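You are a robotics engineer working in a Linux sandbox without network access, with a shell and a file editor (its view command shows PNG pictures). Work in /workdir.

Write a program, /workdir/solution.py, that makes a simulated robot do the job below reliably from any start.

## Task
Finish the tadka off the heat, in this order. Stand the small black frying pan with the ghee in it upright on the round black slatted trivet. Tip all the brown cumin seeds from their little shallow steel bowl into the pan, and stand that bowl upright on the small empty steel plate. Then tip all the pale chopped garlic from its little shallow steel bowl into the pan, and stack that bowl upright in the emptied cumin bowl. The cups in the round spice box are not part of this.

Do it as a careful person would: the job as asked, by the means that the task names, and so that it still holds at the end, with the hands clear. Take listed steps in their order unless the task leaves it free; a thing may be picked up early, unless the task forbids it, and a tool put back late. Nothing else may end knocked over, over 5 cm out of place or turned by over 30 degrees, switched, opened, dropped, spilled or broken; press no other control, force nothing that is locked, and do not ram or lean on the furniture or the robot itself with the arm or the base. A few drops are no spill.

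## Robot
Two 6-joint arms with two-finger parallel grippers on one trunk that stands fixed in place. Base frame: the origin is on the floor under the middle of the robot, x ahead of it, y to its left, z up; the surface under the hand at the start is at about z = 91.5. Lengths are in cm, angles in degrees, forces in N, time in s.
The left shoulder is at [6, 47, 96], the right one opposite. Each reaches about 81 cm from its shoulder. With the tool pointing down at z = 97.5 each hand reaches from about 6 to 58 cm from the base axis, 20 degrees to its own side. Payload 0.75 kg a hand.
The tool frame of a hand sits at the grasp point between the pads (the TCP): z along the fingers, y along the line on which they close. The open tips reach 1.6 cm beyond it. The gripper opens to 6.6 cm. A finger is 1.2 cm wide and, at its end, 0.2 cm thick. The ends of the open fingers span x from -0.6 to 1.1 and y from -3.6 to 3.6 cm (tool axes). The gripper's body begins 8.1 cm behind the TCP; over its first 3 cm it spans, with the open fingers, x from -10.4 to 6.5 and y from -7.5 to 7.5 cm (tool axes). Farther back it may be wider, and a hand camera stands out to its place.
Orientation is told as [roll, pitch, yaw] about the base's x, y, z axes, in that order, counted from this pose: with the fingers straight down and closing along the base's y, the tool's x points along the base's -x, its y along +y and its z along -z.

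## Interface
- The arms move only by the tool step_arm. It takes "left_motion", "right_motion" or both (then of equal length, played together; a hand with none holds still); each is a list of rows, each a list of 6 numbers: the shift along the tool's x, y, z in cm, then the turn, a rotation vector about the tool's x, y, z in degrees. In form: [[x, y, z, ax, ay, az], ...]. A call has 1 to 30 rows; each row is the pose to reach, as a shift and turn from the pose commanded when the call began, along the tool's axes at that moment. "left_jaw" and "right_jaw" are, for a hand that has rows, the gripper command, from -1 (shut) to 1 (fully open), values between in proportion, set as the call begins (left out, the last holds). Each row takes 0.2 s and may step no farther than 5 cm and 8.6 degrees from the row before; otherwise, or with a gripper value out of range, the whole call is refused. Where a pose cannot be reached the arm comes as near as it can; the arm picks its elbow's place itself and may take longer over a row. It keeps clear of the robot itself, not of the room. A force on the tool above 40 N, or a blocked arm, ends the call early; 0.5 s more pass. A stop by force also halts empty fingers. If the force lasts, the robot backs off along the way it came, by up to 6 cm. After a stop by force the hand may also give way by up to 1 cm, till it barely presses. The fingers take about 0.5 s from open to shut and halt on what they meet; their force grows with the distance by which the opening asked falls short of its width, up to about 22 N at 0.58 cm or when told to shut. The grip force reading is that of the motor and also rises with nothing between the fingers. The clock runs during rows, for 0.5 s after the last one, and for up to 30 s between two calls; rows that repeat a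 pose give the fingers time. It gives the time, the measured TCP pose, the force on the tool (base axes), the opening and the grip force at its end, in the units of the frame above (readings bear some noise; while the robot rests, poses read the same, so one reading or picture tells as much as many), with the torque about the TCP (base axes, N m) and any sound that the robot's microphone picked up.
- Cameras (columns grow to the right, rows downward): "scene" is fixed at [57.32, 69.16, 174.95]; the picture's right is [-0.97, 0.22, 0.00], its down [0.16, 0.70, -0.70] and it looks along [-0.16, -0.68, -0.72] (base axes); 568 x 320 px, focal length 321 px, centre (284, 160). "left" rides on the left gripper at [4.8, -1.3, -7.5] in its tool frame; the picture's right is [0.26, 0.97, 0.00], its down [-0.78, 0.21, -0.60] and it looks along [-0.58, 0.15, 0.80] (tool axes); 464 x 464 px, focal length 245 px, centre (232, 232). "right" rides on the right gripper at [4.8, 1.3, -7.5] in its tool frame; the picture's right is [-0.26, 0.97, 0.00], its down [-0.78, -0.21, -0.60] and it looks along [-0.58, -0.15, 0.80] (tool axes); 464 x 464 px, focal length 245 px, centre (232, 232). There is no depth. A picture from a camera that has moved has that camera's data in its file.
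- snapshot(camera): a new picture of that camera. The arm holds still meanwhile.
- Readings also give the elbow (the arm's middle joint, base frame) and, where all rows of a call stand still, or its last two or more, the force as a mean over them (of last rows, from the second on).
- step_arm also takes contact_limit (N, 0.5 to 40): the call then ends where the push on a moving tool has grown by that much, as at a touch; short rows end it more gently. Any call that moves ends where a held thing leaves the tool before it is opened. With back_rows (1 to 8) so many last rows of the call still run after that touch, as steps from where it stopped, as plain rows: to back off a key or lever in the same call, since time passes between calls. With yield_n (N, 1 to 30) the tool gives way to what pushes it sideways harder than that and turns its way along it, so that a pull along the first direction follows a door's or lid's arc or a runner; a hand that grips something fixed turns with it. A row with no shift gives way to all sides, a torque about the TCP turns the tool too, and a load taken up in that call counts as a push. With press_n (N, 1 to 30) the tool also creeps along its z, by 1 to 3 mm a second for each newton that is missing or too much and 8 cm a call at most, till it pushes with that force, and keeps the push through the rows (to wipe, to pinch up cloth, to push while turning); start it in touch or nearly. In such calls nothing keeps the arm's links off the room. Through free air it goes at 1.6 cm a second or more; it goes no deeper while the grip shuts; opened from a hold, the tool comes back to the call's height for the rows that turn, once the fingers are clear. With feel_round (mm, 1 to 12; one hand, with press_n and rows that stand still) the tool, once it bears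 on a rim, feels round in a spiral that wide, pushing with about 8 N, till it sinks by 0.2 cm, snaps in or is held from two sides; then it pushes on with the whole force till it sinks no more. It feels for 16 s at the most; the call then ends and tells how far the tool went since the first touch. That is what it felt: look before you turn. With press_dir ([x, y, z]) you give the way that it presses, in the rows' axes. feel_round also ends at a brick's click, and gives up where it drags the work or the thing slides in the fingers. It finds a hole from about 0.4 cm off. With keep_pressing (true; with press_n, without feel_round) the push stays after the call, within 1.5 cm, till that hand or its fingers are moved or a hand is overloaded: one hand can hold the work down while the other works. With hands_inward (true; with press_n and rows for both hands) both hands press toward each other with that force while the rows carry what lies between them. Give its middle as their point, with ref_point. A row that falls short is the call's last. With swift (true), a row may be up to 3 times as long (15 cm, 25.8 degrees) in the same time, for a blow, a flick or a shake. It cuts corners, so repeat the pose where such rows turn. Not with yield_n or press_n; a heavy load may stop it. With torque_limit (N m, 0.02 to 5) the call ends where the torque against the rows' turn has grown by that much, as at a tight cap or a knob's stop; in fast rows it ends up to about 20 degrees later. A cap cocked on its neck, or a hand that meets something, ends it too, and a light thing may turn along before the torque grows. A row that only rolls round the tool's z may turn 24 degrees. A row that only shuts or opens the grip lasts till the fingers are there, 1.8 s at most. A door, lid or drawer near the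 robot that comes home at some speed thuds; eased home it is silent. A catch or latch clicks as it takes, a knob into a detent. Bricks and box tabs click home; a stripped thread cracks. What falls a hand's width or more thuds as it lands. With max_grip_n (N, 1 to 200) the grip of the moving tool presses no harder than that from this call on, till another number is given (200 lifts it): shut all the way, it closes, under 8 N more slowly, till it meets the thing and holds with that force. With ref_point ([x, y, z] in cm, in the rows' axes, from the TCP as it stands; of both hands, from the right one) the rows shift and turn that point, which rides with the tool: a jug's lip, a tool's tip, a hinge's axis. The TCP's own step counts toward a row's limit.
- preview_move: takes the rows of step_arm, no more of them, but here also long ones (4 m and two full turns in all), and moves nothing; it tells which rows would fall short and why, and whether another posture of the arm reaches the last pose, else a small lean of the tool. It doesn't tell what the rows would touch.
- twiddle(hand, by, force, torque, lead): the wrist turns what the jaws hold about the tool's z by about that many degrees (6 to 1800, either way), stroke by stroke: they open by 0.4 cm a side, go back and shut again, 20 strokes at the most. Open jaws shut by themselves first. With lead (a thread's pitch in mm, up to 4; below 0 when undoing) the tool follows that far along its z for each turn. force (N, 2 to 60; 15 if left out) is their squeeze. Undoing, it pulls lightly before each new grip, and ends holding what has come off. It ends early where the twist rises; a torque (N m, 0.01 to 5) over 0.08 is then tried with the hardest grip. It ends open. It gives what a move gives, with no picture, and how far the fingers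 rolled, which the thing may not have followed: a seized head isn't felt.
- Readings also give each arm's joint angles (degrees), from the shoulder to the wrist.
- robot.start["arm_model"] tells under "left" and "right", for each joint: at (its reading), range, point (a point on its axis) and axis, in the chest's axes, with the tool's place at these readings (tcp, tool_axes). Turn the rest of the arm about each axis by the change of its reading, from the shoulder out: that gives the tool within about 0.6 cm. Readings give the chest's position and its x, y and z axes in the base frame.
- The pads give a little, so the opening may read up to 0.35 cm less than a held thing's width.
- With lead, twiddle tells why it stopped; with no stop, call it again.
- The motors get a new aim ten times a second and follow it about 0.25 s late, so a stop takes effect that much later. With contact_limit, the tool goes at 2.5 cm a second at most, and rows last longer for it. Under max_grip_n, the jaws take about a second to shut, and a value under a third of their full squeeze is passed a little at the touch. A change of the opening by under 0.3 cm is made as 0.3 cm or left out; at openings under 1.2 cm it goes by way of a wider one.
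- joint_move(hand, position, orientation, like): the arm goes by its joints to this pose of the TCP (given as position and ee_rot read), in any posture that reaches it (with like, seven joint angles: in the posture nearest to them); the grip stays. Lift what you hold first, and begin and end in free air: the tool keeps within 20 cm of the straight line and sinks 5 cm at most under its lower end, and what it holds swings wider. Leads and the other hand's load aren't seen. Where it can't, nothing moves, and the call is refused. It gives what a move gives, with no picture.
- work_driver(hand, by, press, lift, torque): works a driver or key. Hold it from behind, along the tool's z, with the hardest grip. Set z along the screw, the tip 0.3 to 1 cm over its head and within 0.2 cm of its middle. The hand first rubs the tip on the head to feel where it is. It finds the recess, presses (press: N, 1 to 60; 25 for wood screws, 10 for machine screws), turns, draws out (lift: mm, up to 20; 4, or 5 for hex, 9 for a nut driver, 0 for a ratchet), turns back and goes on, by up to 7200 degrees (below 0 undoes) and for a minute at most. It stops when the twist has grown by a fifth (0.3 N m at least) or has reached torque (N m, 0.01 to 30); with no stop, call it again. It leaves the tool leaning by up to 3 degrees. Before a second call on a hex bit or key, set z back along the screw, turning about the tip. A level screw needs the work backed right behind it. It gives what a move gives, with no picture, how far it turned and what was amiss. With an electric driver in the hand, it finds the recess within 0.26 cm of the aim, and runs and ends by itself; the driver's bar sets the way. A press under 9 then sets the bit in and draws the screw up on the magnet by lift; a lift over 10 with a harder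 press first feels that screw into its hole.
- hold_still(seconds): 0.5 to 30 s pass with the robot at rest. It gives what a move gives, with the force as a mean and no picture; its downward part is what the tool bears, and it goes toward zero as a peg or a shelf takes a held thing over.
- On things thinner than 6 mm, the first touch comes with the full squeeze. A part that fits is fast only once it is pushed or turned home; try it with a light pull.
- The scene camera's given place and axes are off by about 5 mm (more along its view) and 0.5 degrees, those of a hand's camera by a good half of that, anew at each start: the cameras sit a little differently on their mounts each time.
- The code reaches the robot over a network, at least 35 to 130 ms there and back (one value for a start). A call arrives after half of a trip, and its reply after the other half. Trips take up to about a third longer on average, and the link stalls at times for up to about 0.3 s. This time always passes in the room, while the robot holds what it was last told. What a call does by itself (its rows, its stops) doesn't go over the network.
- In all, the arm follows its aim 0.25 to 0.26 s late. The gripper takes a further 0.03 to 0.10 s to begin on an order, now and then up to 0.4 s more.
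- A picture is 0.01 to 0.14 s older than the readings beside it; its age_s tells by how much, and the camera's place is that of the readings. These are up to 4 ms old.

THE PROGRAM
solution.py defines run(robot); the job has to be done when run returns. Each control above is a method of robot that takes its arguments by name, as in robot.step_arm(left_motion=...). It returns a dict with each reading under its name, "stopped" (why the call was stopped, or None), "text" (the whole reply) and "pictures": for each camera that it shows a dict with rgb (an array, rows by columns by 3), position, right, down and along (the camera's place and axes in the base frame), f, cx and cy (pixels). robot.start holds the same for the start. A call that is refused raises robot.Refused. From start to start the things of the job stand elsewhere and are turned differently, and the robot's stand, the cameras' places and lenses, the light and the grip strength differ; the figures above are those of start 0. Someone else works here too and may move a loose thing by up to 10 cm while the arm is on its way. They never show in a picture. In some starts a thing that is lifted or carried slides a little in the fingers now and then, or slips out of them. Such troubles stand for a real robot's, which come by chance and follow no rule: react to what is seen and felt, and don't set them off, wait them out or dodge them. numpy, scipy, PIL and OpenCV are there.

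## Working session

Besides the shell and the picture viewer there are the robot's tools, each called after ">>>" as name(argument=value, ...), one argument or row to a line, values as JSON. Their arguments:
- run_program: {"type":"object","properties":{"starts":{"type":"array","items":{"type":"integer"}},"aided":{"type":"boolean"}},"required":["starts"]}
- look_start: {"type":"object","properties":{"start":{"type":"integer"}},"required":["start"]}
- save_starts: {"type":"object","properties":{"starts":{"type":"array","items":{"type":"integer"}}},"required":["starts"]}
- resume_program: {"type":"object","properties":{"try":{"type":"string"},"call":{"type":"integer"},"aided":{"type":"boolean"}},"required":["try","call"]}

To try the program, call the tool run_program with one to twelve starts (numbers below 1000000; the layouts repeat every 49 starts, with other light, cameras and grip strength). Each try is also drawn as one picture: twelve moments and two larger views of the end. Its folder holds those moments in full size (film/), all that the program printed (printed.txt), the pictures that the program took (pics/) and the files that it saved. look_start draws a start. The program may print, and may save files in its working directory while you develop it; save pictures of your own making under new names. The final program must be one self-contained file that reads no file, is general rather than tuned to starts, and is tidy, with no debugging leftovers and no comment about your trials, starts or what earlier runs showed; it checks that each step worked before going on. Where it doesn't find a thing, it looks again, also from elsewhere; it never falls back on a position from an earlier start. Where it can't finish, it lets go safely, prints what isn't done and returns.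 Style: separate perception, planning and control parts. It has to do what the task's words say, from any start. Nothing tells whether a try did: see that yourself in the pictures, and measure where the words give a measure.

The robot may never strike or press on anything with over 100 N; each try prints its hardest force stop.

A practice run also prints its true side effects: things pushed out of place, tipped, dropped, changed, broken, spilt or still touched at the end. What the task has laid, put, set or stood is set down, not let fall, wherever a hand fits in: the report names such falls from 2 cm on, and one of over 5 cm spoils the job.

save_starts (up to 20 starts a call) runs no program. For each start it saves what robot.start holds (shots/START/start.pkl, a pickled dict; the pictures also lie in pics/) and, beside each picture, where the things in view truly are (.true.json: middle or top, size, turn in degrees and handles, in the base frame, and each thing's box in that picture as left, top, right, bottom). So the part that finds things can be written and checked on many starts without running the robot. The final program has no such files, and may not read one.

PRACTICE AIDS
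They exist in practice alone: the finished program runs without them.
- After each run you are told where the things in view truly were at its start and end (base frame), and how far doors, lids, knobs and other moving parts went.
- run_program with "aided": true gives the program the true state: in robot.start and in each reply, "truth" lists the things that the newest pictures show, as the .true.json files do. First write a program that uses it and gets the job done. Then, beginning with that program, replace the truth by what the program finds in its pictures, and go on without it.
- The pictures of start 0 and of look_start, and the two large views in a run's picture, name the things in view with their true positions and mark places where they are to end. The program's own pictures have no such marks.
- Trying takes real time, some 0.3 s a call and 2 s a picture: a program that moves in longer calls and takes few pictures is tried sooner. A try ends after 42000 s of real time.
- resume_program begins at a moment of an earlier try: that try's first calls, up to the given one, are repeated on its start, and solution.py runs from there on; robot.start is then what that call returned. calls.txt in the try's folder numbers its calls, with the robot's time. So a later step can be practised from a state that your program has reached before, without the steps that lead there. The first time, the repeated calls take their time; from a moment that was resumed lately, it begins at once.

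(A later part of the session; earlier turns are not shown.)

```bash
cd /workdir; cat dev/src/30_plan.py; cat dev/hook.py
```

```text
# ----------------------------------------------------------------------------
# Planning. A layout maps each kind of thing to its pose.
# ----------------------------------------------------------------------------

# The hand with its fingertips at the origin, pointing down and along x, so that its camera looks straight down.
HAND = turn(Y, -35.0) @ FINGERS_DOWN @ turn(Z, 180.0) @ shift(-FINGERTIP)
RIM_DEPTH = 1.05
BOWL_BALLS = np.c_[circle(2.0, -1.1, 8), np.full(8, 1.1)]
PAN_LIFT = 4.0
GOOD_ENOUGH = 2.5  # merit, which counts about the cm that are to spare


def rim_grip(side):
    """The tool's pose on a bowl, pinching its left (+1) or right (-1) wall."""
    return shift(side * 3.0 * Y) @ turn(X, -side * 9.0) @ shift([0.7, 0.0, -RIM_DEPTH]) @ HAND


def handle_grip(radius=8.9, lean=0.0, depth=3.0):
    """The tool's pose on the pan, astride its handle."""
    return stand(handle_point(radius), 180.0) @ turn(X, lean) @ HAND @ rise(depth)


def swing_grip(lean=0.0):
    return handle_grip(9.3, lean, 2.4)


def hover(kin, place):
    """The tool's pose for looking down on a place, turned a little since the wrist cannot roll to dead ahead."""
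    side = np.sign(kin.shoulder[1])
    return stand(place, heading(place - kin.shoulder) - 25.0 * side) @ shift(-3.0 * X) @ HAND


def obstacles(layout, without=None):
    """Upright cylinders, as rows of the top's middle and the radius."""
    rows = [[*origin(pose), kind.radius] for kind, pose in layout.items() if kind not in (without, HOB)]
    rows += [[*apply(layout[PAN], handle_point(radius) + 0.5 * Z), 1.3] for radius in (8, 11, 14, 16.5, 19)]
    discs = [(3, 3), (8, 8), *((14, y) for y in range(14, 70, 5))]
    rows += [[*apply(layout[HOB], [radius, y, 0.0]), radius] for radius, y in discs]
    return np.array(rows)


def shortfall(poses, balls, cylinders, floor, margin=1.3):
    """By how much each pose must rise for its balls to clear the floor and the cylinders."""
    centres, radii = apply(poses, balls[:, :3]), balls[:, 3]
    gaps = np.maximum(apart(centres[..., None, :], cylinders) - cylinders[:, 3], 0.0)
    overlap = (radii[:, None] + margin) ** 2 - gaps ** 2
    needed = np.where(overlap > 0, cylinders[:, 2] + np.sqrt(np.abs(overlap)), 0.0).max(-1)
    return (np.maximum(needed, floor + radii) - centres[..., 2]).max(-1)


def bowl_lift(bowls, grip, cylinders):
    """By how much each pose of a held bowl must rise for it and the hand to pass freely."""
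    return np.maximum(np.maximum(shortfall(bowls, BOWL_BALLS, cylinders, COUNTER + 2.4, 1.9),
                                 shortfall(bowls @ grip, HAND_BALLS, cylinders, CLUTTER + 0.6)), 0.0)


def facing(kin, place, sense):
    """Poses at a place, turned to one side of the way from the shoulder, and what each turn costs."""
    turns = np.arange(15.0, 111.0, 7.5)
    return stand(place, heading(place - kin.shoulder) + sense * turns), np.abs(turns - 35.0) / 200


@dataclass
class Plan:
    merit: float
    poses: np.ndarray


def best(merits, poses, costs=0.0):
    index = np.argmax(np.minimum(merits, GOOD_ENOUGH) - costs)
    return Plan(min(merits[index], GOOD_ENOUGH), poses[index])


def plan_stance(kin, grip, sense, place, layout, bowl):
    """The pose in which a bowl at that place is best taken or set down.

    `sense` tells to which side the hand is turned: its wrist cannot roll from one to the other while it carries.
    """
    bowls, costs = facing(kin, place, sense)
    slack = kin.slack(np.stack([bowls, rise(3.0) @ bowls], 1) @ grip)
    cylinders = obstacles(layout, bowl)
    beside = cylinders[apart(cylinders, place) > cylinders[:, 3] - bowl.radius + 0.5]
    tall = beside[beside[:, 2] > place[2] + 1.5]
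    room = (apart(tall, place) - tall[:, 3]).min(initial=99.0) - bowl.radius - 1.0
    finger = apply(bowls, [[0.0, 1.5 * np.sign(origin(grip)[1]) * bowl.radius, 0.0]])
    finger_room = (apart(finger, beside) - beside[:, 3]).min(1) - 0.5
    crowding = np.maximum(shortfall(bowls @ grip, HAND_BALLS, cylinders, CLUTTER, 2.5), 0.0)
    return best(np.min([slack, finger_room, GOOD_ENOUGH - 1.5 * crowding], 0).clip(max=room), bowls, costs)


def plan_pour(kin, grip, sense, layout, bowl, last_tilt=125.0):
    """The poses of a held bowl as it tips about its lip, low over the pan."""
    pan, tilts = origin(layout[PAN]), np.r_[0.0, 25.0, np.linspace(50.0, last_tilt, 7)]
    aside = -np.sign(origin(grip)[1])
    frames, costs = facing(kin, pan + 2.0 * Z, sense)
    held_back = shift(-np.interp(tilts, [0, 50], [4.0, 0.0])[:, None] * direction(heading(pan - kin.shoulder)))
    paths = []
    for bearing in (45.0, 60.0, 75.0, 90.0, 105.0):
        lip = direction(aside * bearing)
        tipping = shift(-1.0 * lip) @ turn(np.cross(Z, lip), tilts) @ shift(-bowl.radius * lip)
        paths.append(held_back @ frames[:, None] @ tipping)
    paths = np.concatenate(paths)
    lifts = bowl_lift(paths, grip, obstacles(layout, bowl))
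    paths = rise(lifts) @ paths
    return best(kin.slack(paths @ grip), paths, np.tile(costs, 5) + 0.25 * lifts[:, 2:].mean(1))


def plan_look(kin, grip, target, distance, layout, bowl):
    """The pose of a held bowl, back from a target, to its side and over it, at which the camera sees past it."""
    turns = np.arange(-30.0, 31.0, 10.0)
    bowls = target @ turn(Z, turns) @ shift(distance * np.array([-1.0, -np.sign(origin(grip)[1]), 1.0]))
    bowls = np.array([kin.within_reach(pose, 2.0) for pose in bowls @ grip]) @ inv(grip)
    lifts = bowl_lift(bowls, grip, obstacles(layout, bowl))
    bowls = rise(lifts) @ bowls
    return best(kin.slack(bowls[:, None] @ grip).clip(max=1.0), bowls, np.abs(turns) / 60 + lifts / 4)


def plan_stack_views(kin, yaw, layout):
    """The tool's poses for looking at the stacked bowls from above and from either side."""
    stack = origin(layout[CUMIN]) + RIM_OVER[CUMIN] * Z
    places = apply(stand(stack, yaw), [[1.5, 0.0, 5.5], [-6.0, 6.5, 6.5], [-6.0, -6.5, 6.5]])
    yaws = yaw + heading(places - kin.shoulder) - heading(stack - kin.shoulder)
    return [kin.within_reach(pose) for pose in stand(places, yaws) @ HAND]


def plan_press(kin, layout):
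    """The tool's pose at which its shut fingertips have pressed the high side of the stacked bowl's rim level."""
    high, turns = heading(-layout[GARLIC][:3, 2]), np.tile(np.arange(-40.0, 41.0, 10.0), 2)
    point = origin(layout[CUMIN]) + (RIM_OVER[CUMIN] + 0.55) * Z + 3.0 * direction(high)
    poses = stand(point, high + turns + np.repeat([0.0, 180.0], 9)) @ HAND
    crowding = shortfall(poses, HAND_BALLS, obstacles(layout), CLUTTER)
    slack = kin.slack(np.stack([poses, rise(7.0) @ poses], 1))
    return best(np.minimum(slack, GOOD_ENOUGH - 3.0 * np.maximum(crowding, 0.0)), poses, np.abs(turns) / 30)


def plan_carry(kin, grip, start, goal, layout, bowl):
    """The tool's way from one pose of a held bowl to another, no higher than it has to be."""
    bowls = line(start, goal, 1.5, 4.0)
    lifts = bowl_lift(bowls, grip, obstacles(layout, bowl))
    lifts[-1] = 0.0
    steps = np.abs(np.subtract.outer(np.arange(len(lifts)), np.arange(len(lifts))))
    lifts = (lifts - 0.6 * np.maximum(steps - 1, 0)).max(1)
    path = [kin.within_reach(pose, 0.6) for pose in rise(lifts) @ bowls @ grip]
    return through(np.array([start @ grip, rise(lifts[0]) @ start @ grip, *path, goal @ grip]))


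def plan_route(kin, start, goal_angles):
    """The empty hand's way by its joints, arching over what stands on the counter."""
    first = kin.inverse(start)
    share = np.linspace(0.0, 1.0, int(np.abs(goal_angles - first).max() / 5) + 8)[:, None]
    direct = first + (goal_angles - first) * np.interp(share, [0.08, 0.92], [0, 1])
    arch = np.interp(share, [0, 0.2, 0.8, 1], [0, 1, 1, 0]) * [0, 1, 0, 0, 0, 0]
    for lift in np.arange(0.0, 30.0, 2.0):
        path = kin.forward(direct + lift * arch)
        lowest = (apply(path, HAND_BALLS[:, :3])[..., 2] - HAND_BALLS[:, 3]).min(1)
        if np.minimum(lowest, origin(path)[:, 2] - 3.0)[arch[:, 1] == 1].min() > COUNTER + 10.0:
            break
    return path[1:]


def pan_way(start, goal):
    """The pan's poses from where it stands, up, across and down."""
    return np.array([start, *line(rise(PAN_LIFT) @ start, rise(PAN_LIFT) @ goal, 4.0, 12.0), goal])


def pan_on_trivet(layout, yaw):
    return stand(origin(layout[TRIVET]) + PAN.height * Z, yaw)


def plan_swing(kin, pan, yaw):
    """The tool's way as its loose jaws turn the standing pan by the handle, leaning as far as reach demands."""
    angle = wrap(yaw - yaw_of(pan))
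    share = np.linspace(0.0, 1.0, int(abs(angle) / 2) + 6)
    pans = pan @ turn(Z, (angle + 5.0 * np.sign(angle)) * share)
    leans = np.sign(angle) * np.arange(0.0, 50.0, 5.0)
    paths = np.array([pans @ swing_grip(lean * (1 - share)) for lean in leans])
    return best(kin.slack(np.concatenate([rise(3.0) @ paths[:, :1], paths], 1)), paths, np.abs(leans) / 30)


def plan_pan(kin, layout, room_left):
    """The pan's poses where it is gripped and where it is set down.

    `room_left` maps headings of the handle on the trivet to the merit of the steps that follow.
    """
    pan = layout[PAN]
    toward = wrap(heading(kin.shoulder - origin(pan)) - yaw_of(pan))
    swings = np.sign(toward) * np.arange(0.0, abs(toward) + 1.0, 4.0)
    options = list(itertools.product(swings, room_left))
    ends = np.array([[pan @ turn(Z, swing), pan_on_trivet(layout, yaw)] for swing, yaw in options])
    merits = [min(kin.slack(pan_way(*pair) @ handle_grip()), room_left[yaw]) for pair, (_, yaw) in zip(ends, options)]
    costs = [1.4 * (swing != 0) + abs(swing) / 25 + abs(wrap(yaw - yaw_of(pan) - swing)) / 300
             for swing, yaw in options]
    return best(np.array(merits), ends, np.array(costs))


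def relay_places(kins, layout, bowl):
    """Places on the counter where one hand can leave a bowl for the other, and the room round each."""
    places = grid(at_height(WORK_AREA[0], bowl.top), [34.0, 24.0, 0.0], [69, 49, 1])
    cylinders = obstacles(layout, bowl)
    room = (apart(places[:, None], cylinders) - cylinders[:, 3]).min(1) - bowl.radius
    room = np.minimum(room, places[:, 0] - (origin(layout[HOB])[0] - STRIP) - bowl.radius)
    near = np.all([apart(places, kin.shoulder) < kin.span + kin.hand / 2 for kin in kins], 0)
    return places[near & (room > 0.2)], room[near & (room > 0.2)]




# ---- development hook ----
import pickle, time, traceback
LOG=[]; OUT=open('dev.txt','w'); DEPTH=[0]; TRUTH={}; NOW=[0]
np.set_printoptions(precision=2,suppress=True,linewidth=200)
def say(*a,**k): print(' '*DEPTH[0],*a,file=OUT,flush=True,**k)
TN={'pan':'small frying pan','trivet':'trivet','plate':'chilli plate','cumin bowl':'cumin bowl','garlic bowl':'garlic bowl'}
def tplace(kind):
    t=TRUTH.get(TN.get(kind.name))
    if not t: return None
    c=np.array(t['centre'])
    if kind.name=='pan': c=c-6.65*direction(t['yaw']); c[2]+=.7
    else: c[2]+=kind.height/2
    return c
def short(a):
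    if isinstance(a,Kind): return a.name
    if isinstance(a,Arm): return a.side
    if isinstance(a,tuple): return '('+','.join(map(short,a))+')'
    if isinstance(a,np.ndarray) and a.shape==(4,4): return '%s@%.0f'%(origin(a).round(1),yaw_of(a))
    return '' if callable(a) or isinstance(a,(View,dict)) else str(a)
def trace(cls,name,after=None):
    f=getattr(cls,name)
    def g(s,*a,**k):
        say('%.0f'%NOW[0],name,*map(short,a)); DEPTH[0]+=1
        try:
            r=f(s,*a,**k)
            if after: after(s,r,*a)
            return r
        except Setback as e: say('!!',e); raise
        except ValueError: say('!!',traceback.format_exc()); raise
        finally: DEPTH[0]-=1
    setattr(cls,name,g)
def tsay(k):
    t=TRUTH.get(TN.get(k.name)); return 'true %s yaw %s tilt %s'%(tplace(k),t['yaw'],t['tilt']) if t else ''
for n in('move_pan','tip','put','take','recover','press_level','clear_handle','swing','find_slipped_in'): trace(Cook,n)
trace(Cook,'set_down',lambda s,r,*a:say('ends',*[k.name[0]+' '+tsay(k)[5:] for k in(PAN,CUMIN,GARLIC)]) if TRUTH else 0)
trace(Cook,'inspect',lambda s,r,arm,k,*a:say('=',short(s.layout[k]),'skew',rotation_vector(arm.kin.skew).round(1),'h %.2f'%arm.kin.height_error,'bias',s.scene_bias[:2]))
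trace(Cook,'plan_relay',lambda s,r,*a:say(r[0],short(r[1]),short(r[2])))
_spot=Cook.spot
def spot(s,view,kind):
    r=_spot(s,view,kind); say('sight #%d'%view.no,kind.name,short(r),'moved %.1f'%apart(origin(r),origin(s.layout[kind])),'vis %.0f'%(100*view.shows(view.project(apply(r,kind.outline[:48,0]))).mean()),tsay(kind)); return r
Cook.spot=spot
trace(Cook,'aim_at',lambda s,r,k,_:say('=',short(s.layout[k]),r))
_fl=find_stacked
def find_stacked(vs,l):
    p=_fl(vs,l)
    for v in vs: LOG[v.no]['fits'].append(('garlic bowl',None if p is None else shift(apply(LOG[v.no]['correction'],LOG[v.no]['picture']['position'])-v.position)@p,(l,[0,0,0])))
    say('lean #%d'%v.no,None if p is None else '%.0f to %.0f off %s match %s'%(lean_of(p),heading(p[:3,2]),origin(p)-origin(l),[round(float(v.match(GARLIC.outline,p[None])[0]),2) for v in vs]),tsay(GARLIC)); return p
_he=hand_error
def hand_error(kin,s):
    c,d=_he(kin,s); say('hand_error',rotation_vector(c).round(1),'disagree %.2f'%d); return c,d
_find=find
def find(view,kind,*a,**k):
    p=_find(view,kind,*a,**k); LOG[view.no]['fits'].append((kind.name,p,a[:2]))
    if p is None: say('none #%d'%view.no,kind.name,origin(a[0]),np.array(a[1])[-1])
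    return p
_fig=find_in_grip
def find_in_grip(view,kind,tool,expected,*a):
    p=_fig(view,kind,tool,expected,*a); LOG[view.no]['fits'].append((kind.name,p,(tool,expected))); L=COOK[0].load
    if p is None: say('grip #%d none'%view.no)
    else:
        say('match %.2f'%view.match(kind.outline,p[None])[0],end='')
        d=(handle_grip() if kind is PAN else L.arm.bowl_grip)@inv(tool)@p
        say('grip #%d'%view.no,origin(d),rotation_vector(d).round(1),'gap',L.arm.gap,'at',origin(p),'tilt %.0f'%np.degrees(np.arccos(min(p[2,2],1))),tsay(L.kind))
    return p
_vi=View.__init__
def vi(s,picture,correction=np.eye(4)):
    _vi(s,picture,correction); s.no=len(LOG); LOG.append(dict(picture=picture,correction=correction,fits=[],hidden=s.hidden,truth=dict(TRUTH),t=NOW[0]))
View.__init__=vi
_av=Arm.view
def av(s):
    v=_av(s); LOG[v.no].update(tool=s.pose,gap=s.gap,side=s.side,hidden=v.hidden.copy()); return v
Arm.view=av
_follow=Arm.follow
def follow(s,path,**k):
    r=_follow(s,path); e=origin(s.pose)-origin(path[-1]); sl=s.kin.slack(path)
    if norm(e)>1.4 or sl<0: say('.',s.side[0],origin(path[-1]).round(1),'err',e,'slack %.1f'%sl,k or '',r)
    return r
Arm.follow=follow
_jaws=Arm.jaws
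def jaws(s,g):
    L=COOK[0].load; b=tsay(L.kind) if L else ''; _jaws(s,g)
    if g==0: say('shut gap',s.gap)
    elif L: say('release',b)
Arm.jaws=jaws
_lower=Arm.lower
def lower(s,goal,b):
    _lower(s,goal,b); say('lowered to',origin(s.pose)-origin(goal))
Arm.lower=lower
_hf=holds_food
def holds_food(v,b):
    r=_hf(v,b); say('food #%d'%v.no,r); return r
COOK=[]; _ci=Cook.__init__
def ci(s,r): COOK.append(s); _ci(s,r)
Cook.__init__=ci
class Spy:
    def __init__(s,r): s.r=r; s.start=r.start; s.Refused=r.Refused; s.note(r.start)
    def note(s,o):
        TRUTH.update({t['name']:t for t in o.get('truth',[])}); NOW[0]=o.get('time_s',NOW[0])
        x=[l for l in o['text'].split('\n') if not l.startswith(('left_','right_','chest','time','picture','Pic','stops so far')) and 'allow a turn' not in l] if 'time_s' in o and o is not s.start else []
        if x or o.get('stopped'): say('>>',o.get('stopped'),[l[:200] for l in x if not o.get('stopped') or o['stopped'] not in l])
        return o
    def __getattr__(s,n): return lambda *a,**k: s.note(getattr(s.r,n)(*a,**k))
_run=run
def run(robot):
    try: _run(Spy(robot))
    except Exception: say(traceback.format_exc()); print(traceback.format_exc()[-400:])
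    for a in COOK[0].arms: say(a.side,'mount',origin(a.mount))
    pickle.dump(LOG,open('log.pkl','wb'))
```

```bash
cd /workdir; cat dev/src/20_vision.py
```

```text
# ----------------------------------------------------------------------------
# Perception
# ----------------------------------------------------------------------------

HEIGHT_COST = 0.02  # what a match loses where the thing would stand 1 cm too high or too low


def blurred(image, width):
    return cv2.GaussianBlur(image, (0, 0), width)


class View:
    """A picture with its camera, whose given pose is put right by `correction`."""

    def __init__(self, picture, correction=np.eye(4)):
        self.rgb = np.asarray(picture["rgb"], np.float32)
        self.axes = np.array([picture["right"], picture["down"], picture["along"]]) @ correction[:3, :3].T
        self.position = apply(correction, picture["position"])
        self.focal, self.centre = picture["f"], np.array([picture["cx"], picture["cy"]]) - 0.5
        self.hidden = np.zeros(self.rgb.shape[:2], np.uint8)
        tones = np.dstack([blurred(self.rgb.mean(-1), 0.8), 3 * blurred(self.rgb[..., 0] - self.rgb[..., 2], 1.3)])
        gx, gy = (cv2.Sobel(tones, -1, *order, scale=0.125) for order in ((1, 0), (0, 1)))
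        energy = (gx * gx + gy * gy).sum(-1)
        doubled_angle = np.stack([(gx * gx - gy * gy).sum(-1), 2 * (gx * gy).sum(-1)], -1)
        self.edges = doubled_angle / (np.sqrt(energy * blurred(energy, 4.0)) + 6.0)[..., None]

    def project(self, points):
        local = (points - self.position) @ self.axes.T
        return self.centre + self.focal * local[..., :2] / np.maximum(local[..., 2:], 0.5)

    def on_level(self, point, height):
        """The point at that height which shows where this one does."""
        ray = point - self.position
        return point + ray * (height - point[2]) / ray[2]

    def resolution(self, point):
        """Pixels per cm at that point."""
        return self.focal / max(norm(point - self.position), 5.0)

    def hide(self, points):
        """Leaves out the part of the picture that a solid with these corners covers."""
        cover = np.zeros_like(self.hidden)
        cv2.fillConvexPoly(cover, cv2.convexHull(self.project(points).round().astype(np.int32)), 1)
        self.hidden |= cv2.dilate(cover, np.ones((9, 9), np.uint8))

    def hide_fingers(self, tool, gap):
        for part, side in itertools.product(FINGER_PARTS, (1, -1)):
            self.hide(apply(tool, (part + gap / 2 * Y) * [1, side, 1]))

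    def hide_thing(self, kind, pose):
        self.hide(apply(pose, np.vstack([circle(kind.radius + 0.15), circle(0.85 * kind.radius, -kind.height)])))
        if kind is PAN:
            self.hide(apply(pose, grid(handle_point(13.0), [7.0, 1.3, 0.8], [2, 2, 2])))

    def sample(self, image, pixels):
        flat = pixels.reshape(-1, 2).astype(np.float32)
        table = np.pad(flat, ((0, -len(flat) % 1024), (0, 0))).reshape(-1, 1024, 2)
        values = cv2.remap(image, table, None, cv2.INTER_LINEAR, borderMode=cv2.BORDER_REPLICATE)
        values = values.reshape((-1,) + image.shape[2:])[:len(flat)]
        return values.reshape(pixels.shape[:-1] + image.shape[2:])

    def shows(self, pixels):
        inside = ((pixels >= 1) & (pixels <= np.array(self.rgb.shape[1::-1]) - 2)).all(-1)
        return inside & (self.sample(self.hidden, pixels) == 0)

    def tones(self, points, grain=0.08):
        """Log brightness and log of red over blue at the points, NaN where they do not show."""
        width = max(0.6, grain * self.resolution(points.reshape(-1, 3).mean(0)))
        pixels = self.project(points)
        logs = np.log(self.sample(blurred(self.rgb, width), pixels) + 10.0)
        tones = np.stack([logs.mean(-1), logs[..., 0] - logs[..., 2]], -1)
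        return np.where(self.shows(pixels)[..., None], tones, np.nan)

    def match(self, outline, poses, blur=0.7):
        """How well the outline follows edges at each pose: 0 by chance, 1 or more where it lies on them."""
        starts, ends = (self.project(apply(poses, outline[:, end])) for end in (0, 1))
        pixels, (u, v) = (starts + ends) / 2, np.moveaxis(ends - starts, -1, 0)
        edges = self.sample(blurred(self.edges, max(blur, 0.7)), pixels)
        agreement = (edges[..., 0] * (v * v - u * u) - edges[..., 1] * 2 * u * v) / (u * u + v * v + 1e-9)
        seen = self.shows(pixels)
        return (agreement * seen).sum(-1) / np.maximum(seen.sum(-1), 0.35 * len(outline))


def fit(view, outline, pose_of, half_widths, counts, blur, rounds=3, cost=0.0):
    """The best pose of an outline, and its match: a grid search over parameters, then on finer grids.

    `pose_of` turns rows of parameters into poses; `cost` is what the match loses at a half width.
    """
    half_widths, counts = np.asarray(half_widths, float), np.asarray(counts)
    candidates, steps = grid(0.0, half_widths, counts), 2 * half_widths / np.maximum(counts - 1, 2)
    finer = np.where(half_widths > 0, 5, 1)
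    for _ in range(rounds + 1):
        matches = view.match(outline, pose_of(candidates), blur)
        best = np.argmax(matches - ((candidates / np.maximum(half_widths, 1e-6)) ** 2 * cost).sum(1))
        chosen, candidates = candidates[best], grid(candidates[best], steps, finer)
        steps, blur = steps / 2, blur / 2
    return pose_of(chosen[None])[0], matches[best]


def quartiles(samples):
    """The quartiles of each row's samples; NaN where under a tenth of them are known."""
    known = np.isfinite(samples[..., 0]).sum(1)
    ranks = (np.outer([0.25, 0.5, 0.75], known)).astype(int)
    values = np.sort(samples, axis=1)[np.arange(len(samples)), ranks]
    return np.where((known > samples.shape[1] / 10)[:, None], values, np.nan)


def disc(radius, height=0.0):
    return np.vstack([circle(radius * share, height, n) for share, n in ((0.2, 4), (0.45, 8), (0.7, 12), (1.0, 16))])


def unlikeness(view, kind, places, counter=None):
    """How much the colours at each place speak against that kind of thing standing there.

    Given the counter's tones, the thing must also show as a whole and have bare counter round it.
    """
    if kind is PAN and counter is None:
        return unlike_pan_rim(view, shift(places))
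    border = view.tones(places[:, None] + circle(kind.radius + 1.2 + kind.height / 2, -0.7 * kind.height))
    inside = quartiles(view.tones(places[:, None] + disc(0.75 * kind.radius, -0.3 * kind.height)))
    around = quartiles(border)
    shades, warmth = inside[1, :, 0] - around[1:, :, 0], inside[2, :, 1] - around[1, :, 1]
    faults = [2 * np.abs(shades - np.clip(shades, *kind.shade)).min(0),
              5 * np.abs(warmth - np.clip(warmth, *kind.warmth))]
    if counter is not None:
        faults.append(3 * np.maximum(np.isnan(border[..., 0]).mean(1) - 0.3, 0))
        if kind is not PAN:
            faults += [np.maximum(around[2, :, 0] - around[0, :, 0] - 0.3, 0) / 2,
                       np.maximum(np.abs(around[1] - counter) - [0.25, 0.06], 0) @ [2, 5]]
    return np.nansum(faults, 0)


def unlike_pan_rim(view, poses):
    """From close by the ghee may not show, but the pan's rim does: a bright band round a dark wall."""
    wall, *band = (view.tones(apply(poses, circle(PAN.radius + out)), 0.03) for out in (-0.65, 0.0, 0.17, 0.35))
    contrast = np.nan_to_num(quartiles(np.max(band, 0) - wall)[2, :, 0])
    return 2 * np.maximum(1.15 - contrast, 0.0)


def counter_tones(view):
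    """The bare counter's tones, as the commonest ones before the robot."""
    tones = view.tones(grid([40.0, 0.0, COUNTER], [12, 45, 0], [13, 46, 1]))
    return quartiles(tones[None])[1, 0]


def with_handle(view, pose):
    """The pan's pose, turned the way that its handle points, and the match of rim and handle."""
    poses = stand(origin(pose), np.arange(0.0, 360.0, 3.0))
    middle = np.array([handle_point(radius) for radius in np.arange(8.0, 18.0)])
    brightness = quartiles(view.tones(apply(poses, middle)))[2, :, 0]
    paleness = np.nan_to_num(brightness - np.log(view.rgb.mean() + 10.0), nan=0.0)
    blur = 0.25 * view.resolution(origin(pose))
    pose = poses[np.argmax(view.match(HANDLE, poses, blur) - np.maximum(paleness, -0.5))]
    pose, _ = fit(view, np.concatenate([PAN.outline, HANDLE]), lambda p: pose @ stand(p[:, :3], p[:, 3]),
                  [0.4, 0.4, 0.6, 5.0], [5, 5, 5, 7], blur / 2)
    return pose, min(view.match(PAN.outline, pose[None])[0], view.match(HANDLE, pose[None])[0] + 0.3)


def candidates(view, kind, middle, spread, avoid, counter):
    """The few places within `spread` of `middle` where a coarse search makes the thing most likely."""
    resolution = view.resolution(middle)
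    step = float(np.clip(3.0 / resolution, 0.3, 0.8))
    steps = [step, step, min(step * view.focal / resolution / kind.radius, 0.9)]
    counts = np.ceil(2 * np.asarray(spread) / steps).astype(int) + 1
    places = grid(middle, spread, counts)
    matches = np.concatenate([view.match(kind.outline[::2], shift(part), 0.55 * step * resolution)
                              for part in np.array_split(places, len(places) // 4000 + 1)])
    matches -= HEIGHT_COST * (places[:, 2] - middle[2]) ** 2
    peaks = matches == maximum_filter(matches.reshape(counts), (5, 5, 3)).ravel()
    for other in avoid:
        peaks &= apart(places, other) > 4.0
    peaks = np.flatnonzero(peaks)[np.argsort(-matches[peaks])[:80]]
    if len(peaks) == 0:
        return []
    promise = matches[peaks] - unlikeness(view, kind, places[peaks], counter) / 2
    return places[peaks[np.argsort(-promise)[:4]]]


def find(view, kind, expected, spreads, avoid=(), counter=None, handle=False):
    """The thing's pose near the expected one, or None.

    Each of `spreads` bounds a search along x, y and z; a later one is tried only while there is doubt.
    With `handle`, that must show too, and tells how the thing is turned.
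    """
    middle, found, best_score = origin(expected), None, 0.0
    for spread in spreads:
        for place in candidates(view, kind, middle, spread, avoid, counter):
            axes = np.array([X, Y, view.on_level(place, place[2] + 1.0) - place])
            pose, score = fit(view, kind.outline, lambda p: shift(place - middle + p @ axes) @ expected,
                              [0.8, 0.8, min(spread[2], 0.6)], [13, 13, 7 if spread[2] else 1],
                              0.08 * view.resolution(middle))
            if handle:
                pose, score = with_handle(view, pose)
            score -= unlikeness(view, kind, origin(pose)[None], counter)[0]
            height_cost = HEIGHT_COST * (origin(pose)[2] - middle[2]) ** 2
            if score > 0.6 and score - height_cost > best_score:
                found, best_score = pose, score - height_cost
        if best_score > 1.0:
            break
        best_score += 0.2
    return found


def search(view, kind, avoid):
    """The pose of a thing that may stand anywhere in the work area, or None."""
    return find(view, kind, shift(at_height(WORK_AREA[0], kind.top)), [[*WORK_AREA[1], 0.0]], avoid,
                counter_tones(view), handle=kind is PAN)


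def find_in_grip(view, kind, tool, expected):
    """The pose of a held thing, which may have slid or swung between the pads, or None.

    A bowl's rim tells little about its tilt, so that is only changed where no shift fits.
    """
    pads = tool @ shift(FINGERTIP * [1, 1, 0.4])
    pads = stand(origin(pads), heading(pads[:3, 1]) - 90.0)

    def attempt(half_widths, counts, tilt_cost, swing=0.0):
        def pose_of(p):
            return pads @ shift(p[:, :3]) @ turn(p[:, 3:] @ [X, Y] + swing * Y) @ inv(pads) @ expected

        return fit(view, kind.outline, pose_of, half_widths, counts, 3.0, cost=np.r_[0.05, 0.05, 0.12, tilt_cost])

    if kind is PAN:
        attempts = [attempt([0.9, 0.3, 1.5, 2.0, 2.0], [9, 5, 13, 3, 3], [0.05, 0.0], swing)
                    for swing in range(-16, 17, 4)]
        pose, match = max(attempts, key=lambda pair: pair[1])
        return pose if match > 1.2 else None
    for tilts, counts in (([0.0, 0.0], [13, 9, 9, 1, 1]), ([12.0, 24.0], [9, 3, 7, 5, 7])):
        pose, match = attempt([1.2, 0.7, 1.0, *tilts], counts, [0.1, 0.1])
        if match > 0.9:
            return pose
    return None


class Views(list):
    """Several views, in which an outline is matched at once."""

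    def match(self, outline, poses, blur):
        return np.mean([view.match(outline, poses, blur) for view in self], 0)


def find_stacked(views, lower):
    """The pose of the bowl that rests, perhaps leaning, in the bowl near that pose; None if there is no second bowl."""
    middle, views = rise(RIM_OVER[CUMIN] - GARLIC.height / 2) @ lower, Views(views)

    def attempt(tilt):
        def pose_of(p):
            return shift(p[:, :3]) @ middle @ turn((tilt + p[:, 3:]) @ [X, Y]) @ rise(GARLIC.height / 2)

        pose, match = fit(views, GARLIC.outline, pose_of, [1.4, 1.4, 0.4, 4.0, 4.0], [15, 15, 3, 1, 1], 2.0,
                          cost=np.array([0.05, 0.05, 0.05, 0.0, 0.0]))
        return pose, match - (lean_of(pose) / 120) ** 2

    pose, match = max(map(attempt, grid(0.0, [24.0, 24.0], [5, 5])), key=lambda pair: pair[1])
    _, alone = fit(views, EMPTY_BOWL.outline, lambda p: shift(p) @ lower, [1.4, 1.4, 0.4], [15, 15, 3], 2.0)
    return pose if match > alone - 0.03 else None


def holds_food(view, bowl):
    """Whether the floor of the bowl at that pose looks grainy rather than smooth."""
    floor = grid(0.0, [2.2, 2.2, 0.0], [25, 25, 1])
    floor = apply(bowl, floor[norm(floor, axis=1) < 2.2] - 1.9 * Z)
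    grain = np.abs(view.tones(floor, 0.03) - view.tones(floor, 0.15))
    return quartiles(grain[None])[2, 0, 0] > 0.055


def hand_error(kin, sightings):
    """The turn that makes sightings of one thing agree, and by how much they still disagree.

    Each is the tool's pose as read, and the thing's place in the tool's frame.
    """
    readings, places = map(np.array, zip(*sightings))
    tools = kin.actual(readings)
    seen = origin(tools @ shift(places))
    effects = np.radians(tools[:, :3, :3] @ np.cross(np.eye(3), places[:, None]))
    misses, effects = seen - seen.mean(0), effects - effects.mean(0)
    trust = 1 / np.array([0.08, 0.08, 0.4])
    rows = np.vstack([*(effects * trust[:, None]), np.eye(3) / 4.0])
    wanted = np.r_[(misses * trust).ravel(), -0.4 * rotation_vector(kin.skew) / 4.0]
    change = np.linalg.lstsq(rows, wanted, rcond=None)[0]
    return turn(change), apart(misses, effects @ change).max()


def mount_error(picture, tool, gap):
    """The shift that puts a hand camera where it truly sits on the tool, as the open fingers tell it."""
    pose, match = fit(View(picture), mirrored(FINGER_EDGES + gap / 2 * Y), lambda p: tool @ shift(p),
                      [0.7] * 3, [11] * 3, 2.5)
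    return inv(pose) @ tool if match > 0.8 else np.eye(4)


def bare_counter(view, places, radius):
    """Whether nothing but counter shows round each place."""
    tones = view.tones(places[:, None] + np.vstack([disc(0.8 * radius), circle(radius, 0, 24)]), 0.2)
    middle = quartiles(tones)[1]
    even = (np.abs(tones - middle[:, None]) < [0.17, 0.05]).all((1, 2))
    return even & (np.abs(middle - counter_tones(view)) < [0.2, 0.05]).all(1)
```

```bash
cd /workdir; for s in 5 24; do echo "=== $s"; cat runs/021_start$s/printed.txt | head -20; grep -v -E "sight #|hand_error|^ *= " runs/021_start$s/dev.txt | cut -c1-190; done
```

```text
=== 5
Setback: the left arm was stopped: stopped in row 5 (left hand): the held thing left the tool; the commanded pose is now the measured one
Setback: the garlic bowl is not in the hand
 0 move_pan
  0 inspect left trivet  (17.0,12.0,7.0)
  13 inspect left pan  (14.0,9.5,5.0)
  shut gap 1.89
  match 1.76  grip #9 [-0.17  0.13 -2.43] [  0.7 -15.   -0. ] gap 1.89 at [62.64  7.69 97.83] tilt 16 true [62.95  8.15 99.5 ] yaw 100.0 tilt 14
  . l [32.7  6.6 99.6] err [-0.29  0.14  1.38] slack 3.9  None
  42 aim_at trivet [[2.0, 2.0, 1.3], [12.0, 12.0, 1.3]]
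   match 1.66   grip #10 [-0.12  0.13 -2.51] [  0.7 -15.   -0. ] gap 1.89 at [ 34.08  -1.8  100.68] tilt 0 true [ 34.3   -1.48 100.5 ] yaw 103.0 tilt 3
  42 set_down [34.  -1.2 96.6]@101
   lowered to [ 0.04  0.03 -0.6 ]
   release true [34.3  -0.88 96.2 ] yaw 103.0 tilt 10
   ends p [34.4  -1.28 96.5 ] yaw 103.0 tilt 0 c [ 42.3 -39.1  93.7] yaw 86.0 tilt 0 g [31.1 28.8 93.7] yaw -62.0 tilt 0
 59 tip cumin bowl
  68 take (right,1) cumin bowl
   68 inspect right cumin bowl  (14.0,9.0,4.2)
    . r [ 37.9 -38.9 107.8] err [-0.11 -0.06  0.04] slack -0.3  None
   shut gap 0.44
   match 1.38   grip #15 [0.3  0.33 0.28] [-0. -0. -0.] gap 0.41 at [ 41.63 -38.25  96.29] tilt 0 true [ 41.7 -38.6  96. ] yaw 89.0 tilt 7
  match 1.36  grip #16 [0.27 0.48 0.56] [ 0.  0. -0.] gap 0.41 at [ 41.49  -7.67 103.8 ] tilt 0 true [ 41.9  -8.  103.4] yaw 135.0 tilt 7
  match 1.36  grip #17 [0.25 0.55 0.56] [ 0. -0. -0.] gap 0.41 at [ 39.7   -6.19 102.25] tilt 1 true [ 40.2  -6.6 101.6] yaw 135.0 tilt 7
  food #18 False
  match 1.26  grip #18 [0.27 0.52 0.56] [ 0. -0. -0.] gap 0.41 at [ 27.5   -3.99 100.91] tilt 0 true [ 28.   -4.5 100.2] yaw 134.0 tilt 7
 109 put cumin bowl
  match 1.27  grip #19 [0.48 0.33 0.25] [ 0.  0. -0.] gap 0.36 at [ 36.32 -32.95  99.37] tilt 1 true [ 36.6 -33.2  99.2] yaw 120.0 tilt 11
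  match 1.25  grip #20 [0.5  0.26 0.16] [ 0.  0. -0.] gap 0.36 at [ 34.16 -31.64  98.58] tilt 0 true [ 34.3 -31.9  98.6] yaw 120.0 tilt 11
  120 aim_at plate [[1.0, 1.0, 0.6]]
   match 1.18   grip #21 [0.45 0.33 0.1 ] [ 0.  0. -0.] gap 0.36 at [ 29.74 -24.97  96.68] tilt 1 true [ 29.9 -25.3  96.4] yaw 121.0 tilt 11
  120 set_down [ 30.1 -24.7  94.1]@80 plate
   lowered to [ 0.   -0.08  0.06]
   release true [ 30.3 -25.1  94.5] yaw 121.0 tilt 13
   ends p [34.4  -1.28 96.5 ] yaw 103.0 tilt 0 c [ 30.3 -25.1  94.1] yaw 123.0 tilt 0 g [31.1 28.8 93.7] yaw -62.0 tilt 0
 135 tip garlic bowl
  . r [ 29.  -20.5 121.4] err [ 0.25  0.19 -0.33] slack -0.3  None
  141 take (left,1) garlic bowl
   141 inspect left garlic bowl  (14.0,9.0,4.2)
   shut gap 0.61
   match 1.48   grip #26 [ 0.07 -0.66  0.09] [0. 0. 0.] gap 0.59 at [30.65 27.32 95.98] tilt 0 true [30.8 27.9 95.8] yaw -60.0 tilt 1
  >> stopped in row 5 (left hand): the held thing left the tool; the commanded pose is now the measured one []
  !! the left arm was stopped: stopped in row 5 (left hand): the held thing left the tool; the commanded pose is now the measured one
 162 recover
  !! the garlic bowl is not in the hand
 162 recover
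 163 tip garlic bowl
  172 take (left,-1) garlic bowl
   172 inspect left garlic bowl  (14.0,9.0,4.2)
   shut gap 0.56
   match 1.51   grip #30 [ 0.35 -0.35 -0.22] [-0.  0.  0.] gap 0.51 at [31.47 25.59 95.76] tilt 1 true [31.4 25.9 95.7] yaw -97.0 tilt 3
  match 1.32  grip #31 [ 0.23 -0.44  0.  ] [0. 0. 0.] gap 0.51 at [ 39.44   6.72 103.74] tilt 0 true [ 39.6   7.1 103.4] yaw -104.0 tilt 4
  match 1.45  grip #32 [ 0.3  -0.35 -0.12] [ 0. -0.  0.] gap 0.51 at [ 39.11   4.71 102.09] tilt 0 true [ 39.2   5.1 101.8] yaw -103.0 tilt 3
  food #33 False
  match 1.12  grip #33 [ 0.92 -0.03 -0.59] [-0.  0.  0.] gap 0.41 at [ 28.96  -0.03 100.45] tilt 0 true [ 28.9   0.6 100.6] yaw -111.0 tilt 11
 219 put garlic bowl
  219 plan_relay garlic bowl  
   [ 26.  -13.   93.7] (left,-1) (right,1)
  match 1.25  grip #35 [ 1.    0.08 -0.72] [ 0. -0.  0.] gap 0.41 at [ 25.96 -13.03  96.33] tilt 0 true [ 25.9 -12.3  96.6] yaw -123.0 tilt 11
  222 set_down [ 26.  -13.   93.7]@-94
   lowered to [-0.    0.2  -0.11]
   release true [ 25.9 -12.1  94. ] yaw -125.0 tilt 11
   ends p [34.4  -1.28 96.5 ] yaw 103.0 tilt 0 c [ 30.3 -25.1  94.1] yaw 123.0 tilt 0 g [ 26.  -12.2  93.7] yaw -124.0 tilt 0
  234 take (right,1) garlic bowl
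   234 inspect right garlic bowl  (14.0,9.0,4.2)
    . l [ 30.   47.  115.8] err [-0.01  0.21  1.44] slack 3.3  None
   shut gap 0.53
   shut gap 0.41
   shut gap 0.34
   match 1.29   grip #39 [ 0.51  0.16 -0.82] [ 0. -0.  0.] gap 0.34 at [ 25.48 -11.49  96.2 ] tilt 1 true [ 25.9 -11.9  95.8] yaw -115.0 tilt 1
  match 1.37  grip #40 [ 0.41  0.23 -0.82] [-0.  0.  0.] gap 0.34 at [ 35.39 -32.89 100.99] tilt 1 true [ 35.8 -32.9 100.9] yaw -133.0 tilt 2
  match 1.32  grip #41 [ 0.41  0.17 -0.91] [-0. -0. -0.] gap 0.34 at [ 34.01 -31.78  99.81] tilt 1 true [ 34.4 -31.9  99.7] yaw -133.0 tilt 1
  281 aim_at plate [[1.0, 1.0, 0.6]]
   match 1.14   grip #42 [ 0.11  0.25 -0.72] [ 0.  0. -0.] gap 0.31 at [ 29.3  -25.51  98.51] tilt 0 true [ 29.7 -25.7  98. ] yaw -136.0 tilt 4
  281 set_down [ 30.  -24.7  95.8]@80 cumin bowl
   lowered to [-0.05 -0.07 -0.16]
   release true [ 30.4 -25.   95.8] yaw -137.0 tilt 9
   ends p [34.4  -1.28 96.5 ] yaw 103.0 tilt 0 c [ 30.3 -25.   94.1] yaw 123.0 tilt 0 g [ 30.4 -25.   95.8] yaw -137.0 tilt 9
  lean #45 8 to 177 off [-0.    0.06  1.64] match [1.43, 0.96, 1.17] true [ 30.4 -25.   95.8] yaw -137.0 tilt 9
 . r [ 29.  -20.5 121.3] err [0.15 0.05 0.21] slack -0.3  None
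 left mount [ 0.3   0.51 -0.11]
 right mount [-0.26  0.17 -0.21]
=== 24
Setback: the pan is not where it was
Setback: the left arm was stopped: stopped in row 5 (left hand): the force on the tool passed its limit at 40 N (the readings are from after the stop); the commanded pose is now the measured one
Setback: the pan is not where it was
Setback: the left arm was stopped: stopped in row 3 (left hand): the force on the tool passed its limit at 40 N (the readings are from after the stop); the commanded pose is now the measured one
 0 move_pan
  0 inspect left trivet  (17.0,12.0,7.0)
  13 inspect left pan  (14.0,9.5,5.0)
   none #6 pan [73.4  17.38 96.4 ] [12.  12.   2.5]
   !! the pan is not where it was
  !! the pan is not where it was
 19 recover
 25 move_pan
  25 inspect left trivet  (17.0,12.0,7.0)
  37 inspect left pan  (14.0,9.5,5.0)
   . l [ 70.9  27.1 105.4] err [ 0.17  0.07 -1.48] slack 0.3  None
  56 swing left 143.45833333333334
   . l [72.9 25.7 96. ] err [ 0.24 -0.03  3.03] slack 2.0  None
   . l [72.9 25.7 96. ] err [ 0.2  -0.08  3.  ] slack 2.7  None
   >> stopped in row 5 (left hand): the force on the tool passed its limit at 40 N (the readings are from after the stop); the commanded pose is now the measured one []
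   . l [72.9 25.7 96. ] err [ 0.33 -0.1   2.88] slack 2.6  None
   >> stopped in row 2 (left hand): the force on the tool passed its limit at 40 N (the readings are from after the stop); the commanded pose is now the measured one []
   >> stopped in row 4 (left hand): the force on the tool passed its limit at 40 N (the readings are from after the stop); the commanded pose is now the measured one []
   >> stopped in row 6 (left hand): the force on the tool passed its limit at 40 N (the readings are from after the stop); the commanded pose is now the measured one []
   >> stopped in row 5 (left hand): the force on the tool passed its limit at 40 N (the readings are from after the stop); the commanded pose is now the measured one []
   !! the left arm was stopped: stopped in row 5 (left hand): the force on the tool passed its limit at 40 N (the readings are from after the stop); the commanded pose is now the measured on
  !! the left arm was stopped: stopped in row 5 (left hand): the force on the tool passed its limit at 40 N (the readings are from after the stop); the commanded pose is now the measured one
 74 recover
 76 move_pan
  76 inspect left trivet  (17.0,12.0,7.0)
   . l [ 72.8  25.6 101.5] err [-0.28  0.1  -1.4 ] slack 2.4  None
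  86 inspect left pan  (14.0,9.5,5.0)
   none #20 pan [72.51 16.6  96.4 ] [12.  12.   2.5]
   !! the pan is not where it was
  !! the pan is not where it was
 91 recover
 97 move_pan
  97 inspect left trivet  (17.0,12.0,7.0)
  109 inspect left pan  (14.0,9.5,5.0)
  >> stopped in row 1 (left hand): the force on the tool passed its limit at 40 N (the readings are from after the stop); the commanded pose is now the measured one []
  . l [69.7 23.8 95.2] err [-0.06  0.    0.53] slack -0.0  None
  . l [69.7 23.8 95.2] err [ 0.11  0.03 -0.  ] slack -0.0  None
  shut gap 1.8
  . l [69.7 23.8 99.2] err [-0.48  0.12 -0.6 ] slack -1.2  None
  . l [69.7 23.8 99.2] err [-0.51  0.04 -0.39] slack -1.2  None
  . l [69.7 23.8 99.2] err [-0.36  0.13 -0.34] slack -1.2  None
  . l [69.7 23.8 99.2] err [-0.24  0.19 -1.83] slack -1.2  None
  match 1.63  grip #28 [ 0.14  0.02 -1.19] [ 0.8 -7.7  0.1] gap 1.8 at [75.08 18.08 97.24] tilt 9 true [75.22 18.72 98.2 ] yaw 134.0 tilt 9
  >> stopped in row 3 (left hand): the force on the tool passed its limit at 40 N (the readings are from after the stop); the commanded pose is now the measured one []
  >> stopped in row 3 (left hand): the force on the tool passed its limit at 40 N (the readings are from after the stop); the commanded pose is now the measured one []
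  >> stopped in row 3 (left hand): the force on the tool passed its limit at 40 N (the readings are from after the stop); the commanded pose is now the measured one []
  >> stopped in row 3 (left hand): the force on the tool passed its limit at 40 N (the readings are from after the stop); the commanded pose is now the measured one []
  !! the left arm was stopped: stopped in row 3 (left hand): the force on the tool passed its limit at 40 N (the readings are from after the stop); the commanded pose is now the measured one
 138 recover
  139 set_down [75.4 17.8 96.4]@134
   lowered to [ 0.07  0.07 -0.24]
   release true [76.  18.9 96.4] yaw 135.0 tilt 0
   ends p [76.  18.9 96.4] yaw 135.0 tilt 0 c [ 48.9 -25.4  93.7] yaw 17.0 tilt 0 g [52.8 24.2 93.7] yaw -25.0 tilt 0
 149 move_pan
  149 inspect left trivet  (17.0,12.0,7.0)
  157 inspect left pan  (14.0,9.5,5.0)
  . l [69.8 23.9 95.2] err [-0.06 -0.21  0.2 ] slack -0.1  None
  . l [69.8 23.9 95.2] err [ 0.06 -0.06 -0.26] slack -0.1  None
  . l [69.8 23.9 95.2] err [-0.01  0.11  0.32] slack -0.1  None
  shut gap 1.85
  . l [69.8 23.9 99.2] err [-0.63  0.4  -0.66] slack -1.3  None
  . l [69.8 23.9 99.2] err [-0.6   0.15 -0.21] slack -1.3  None
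  . l [69.8 23.9 99.2] err [-0.6   0.09 -0.18] slack -1.3  None
  . l [69.8 23.9 99.2] err [-0.51  0.05 -0.12] slack -1.3  None
  match 1.63  grip #35 [ 0.11  0.09 -2.1 ] [  0.5 -13.5  -0. ] gap 1.84 at [74.98 17.95 98.17] tilt 14 true [75.2 18.7 99.7] yaw 135.0 tilt 14
  . l [70.  23.9 99.3] err [ 0.07 -0.2  -1.09] slack -0.1  None
  188 aim_at trivet [[2.0, 2.0, 1.3], [12.0, 12.0, 1.3]]
   match 1.61   grip #36 [ 0.09  0.1  -2.2 ] [  0.7 -13.7   0. ] gap 1.84 at [ 42.61   7.84 100.58] tilt 0 true [ 43.89   9.16 100.3 ] yaw 128.0 tilt 2
  188 set_down [42.5  7.1 96.6]@123
   lowered to [ 0.12 -0.09 -0.42]
   release true [44.08  8.53 96.4 ] yaw 129.0 tilt 5
   ends p [44.18  8.33 96.5 ] yaw 129.0 tilt 0 c [ 48.9 -25.4  93.7] yaw 17.0 tilt 0 g [52.8 24.2 93.7] yaw -25.0 tilt 0
 206 tip cumin bowl
  216 take (right,1) cumin bowl
   216 inspect right cumin bowl  (14.0,9.0,4.2)
   shut gap 0.4
   match 1.36   grip #41 [ 0.65  0.06 -0.44] [-0.  0. -0.] gap 0.38 at [ 49.39 -24.62  95.43] tilt 0 true [ 49.2 -24.7  95.4] yaw 32.0 tilt 7
  match 1.23  grip #42 [ 0.68  0.02 -0.56] [-0.  0. -0.] gap 0.38 at [ 49.53  -0.73 103.52] tilt 0 true [ 49.1  -0.5 103.6] yaw 46.0 tilt 8
  match 1.35  grip #43 [ 0.7   0.11 -0.41] [-0.  0. -0.] gap 0.38 at [ 47.8    1.42 102.25] tilt 0 true [ 47.4   1.7 102.1] yaw 38.0 tilt 8
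  food #44 False
  match 1.24  grip #44 [ 0.65  0.06 -0.34] [-0.  0. -0.] gap 0.38 at [ 38.92   6.94 100.49] tilt 1 true [ 38.4   7.4 100.2] yaw 38.0 tilt 8
 261 put cumin bowl
  match 1.29  grip #45 [ 0.72  0.07 -0.56] [-0.  0. -0.] gap 0.38 at [ 53.24 -19.56  99.95] tilt 0 true [ 53.1 -19.7  99.7] yaw 46.0 tilt 7
  match 1.31  grip #46 [ 0.67  0.04 -0.5 ] [-0.  0. -0.] gap 0.38 at [ 52.45 -17.33  98.71] tilt 0 true [ 52.3 -17.4  99.2] yaw 46.0 tilt 8
  272 aim_at plate [[1.0, 1.0, 0.6]]
   match 1.34   grip #47 [ 0.65  0.07 -0.56] [-0.  0. -0.] gap 0.38 at [ 47.87 -10.98  96.51] tilt 0 true [ 47.7 -10.9  96.8] yaw 47.0 tilt 8
  272 set_down [ 48.  -11.1  94.1]@78 plate
   lowered to [-0.02  0.02 -0.02]
   release true [ 47.8 -11.   94.3] yaw 47.0 tilt 7
   ends p [44.18  8.33 96.5 ] yaw 129.0 tilt 0 c [ 47.8 -10.9  94.1] yaw 47.0 tilt 0 g [52.8 24.2 93.7] yaw -25.0 tilt 0
 286 tip garlic bowl
  294 take (left,-1) garlic bowl
   294 inspect left garlic bowl  (14.0,9.0,4.2)
   shut gap 0.52
   match 1.42   grip #52 [-0.2  -0.37 -0.09] [0. 0. 0.] gap 0.52 at [51.89 23.6  95.42] tilt 0 true [52.2 24.4 95.4] yaw -17.0 tilt 0
  match 1.47  grip #53 [-0.23 -0.48  0.12] [ 0.  0. -0.] gap 0.52 at [ 49.52  16.88 104.02] tilt 0 true [ 49.9  17.4 103.9] yaw -29.0 tilt 1
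  match 1.36  grip #54 [-0.18 -0.46 -0.06] [ 0.  0. -0.] gap 0.52 at [ 47.24  14.32 101.76] tilt 0 true [ 47.6  15.  102.1] yaw -30.0 tilt 1
  food #55 False
  match 1.24  grip #55 [-0.2  -0.48  0.06] [ 0.  0. -0.] gap 0.52 at [ 36.99   8.83 101.05] tilt 0 true [ 37.4   9.6 100.8] yaw -30.0 tilt 0
 338 put garlic bowl
  338 plan_relay garlic bowl  
   [37.  -5.  93.7] (left,-1) (right,1)
  match 1.25  grip #57 [-0.23 -0.46  0.06] [ 0.  0. -0.] gap 0.52 at [37.   -4.81 96.53] tilt 0 true [37.6 -4.  96.4] yaw -35.0 tilt 1
  343 set_down [37.  -5.  93.7]@-82
   lowered to [ 0.31 -0.11  0.09]
   release true [38.  -4.2 93.7] yaw -35.0 tilt 0
   ends p [44.18  8.33 96.5 ] yaw 129.0 tilt 0 c [ 47.8 -10.9  94.1] yaw 47.0 tilt 0 g [38.  -4.2 93.7] yaw -35.0 tilt 0
  354 take (right,1) garlic bowl
   354 inspect right garlic bowl  (14.0,9.0,4.2)
   shut gap 0.5
   shut gap 0.52
   shut gap 0.4
   match 1.33   grip #61 [ 0.5   0.09 -0.59] [ 0. -0. -0.] gap 0.4 at [37.98 -3.93 95.39] tilt 1 true [37.8 -3.7 95.3] yaw -30.0 tilt 2
  match 1.39  grip #62 [ 0.45  0.09 -0.65] [-0. -0. -0.] gap 0.4 at [ 53.07 -19.33 101.  ] tilt 0 true [ 53.  -19.3 100.8] yaw -43.0 tilt 3
  match 1.35  grip #63 [ 0.43  0.09 -0.59] [-0. -0. -0.] gap 0.4 at [ 52.28 -17.41  99.59] tilt 0 true [ 52.2 -17.4 100. ] yaw -43.0 tilt 2
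  409 aim_at plate [[1.0, 1.0, 0.6]]
   match 1.28   grip #64 [ 0.45  0.09 -0.68] [-0.  0. -0.] gap 0.4 at [ 47.72 -10.97  98.21] tilt 0 true [ 47.6 -10.8  98.6] yaw -43.0 tilt 3
  409 set_down [ 47.8 -11.1  95.8]@78 cumin bowl
   lowered to [-0.09 -0.05 -0.13]
   release true [ 47.6 -11.1  95.9] yaw -43.0 tilt 3
   ends p [44.18  8.33 96.5 ] yaw 129.0 tilt 0 c [ 47.8 -11.   94.1] yaw 47.0 tilt 0 g [ 47.8 -11.   95.8] yaw -44.0 tilt 10
  lean #67 15 to 16 off [0.24 0.   1.76] match [1.08, 0.74, 1.01] true [ 47.8 -11.   95.8] yaw -44.0 tilt 10
 427 press_level
  427 inspect right plate  (14.0,9.5,5.0)
  shut gap 0.0
  lowered to [-0.09  0.14 -0.15]
  lean #73 12 to 27 off [-0.02  0.25  1.62] match [1.04, 1.01, 0.72] true [ 47.8 -11.   95.7] yaw -44.0 tilt 10
 467 press_level
  467 inspect right plate  (14.0,9.5,5.0)
  shut gap 0.0
  lowered to [-0.22 -0.2  -0.13]
  lean #79 11 to 23 off [ 0.05 -0.01  1.63] match [1.09, 1.04, 0.69] true [ 47.8 -11.   95.7] yaw -44.0 tilt 10
 left mount [-0.02 -0.03  0.12]
 right mount [0.3  0.07 0.05]
```

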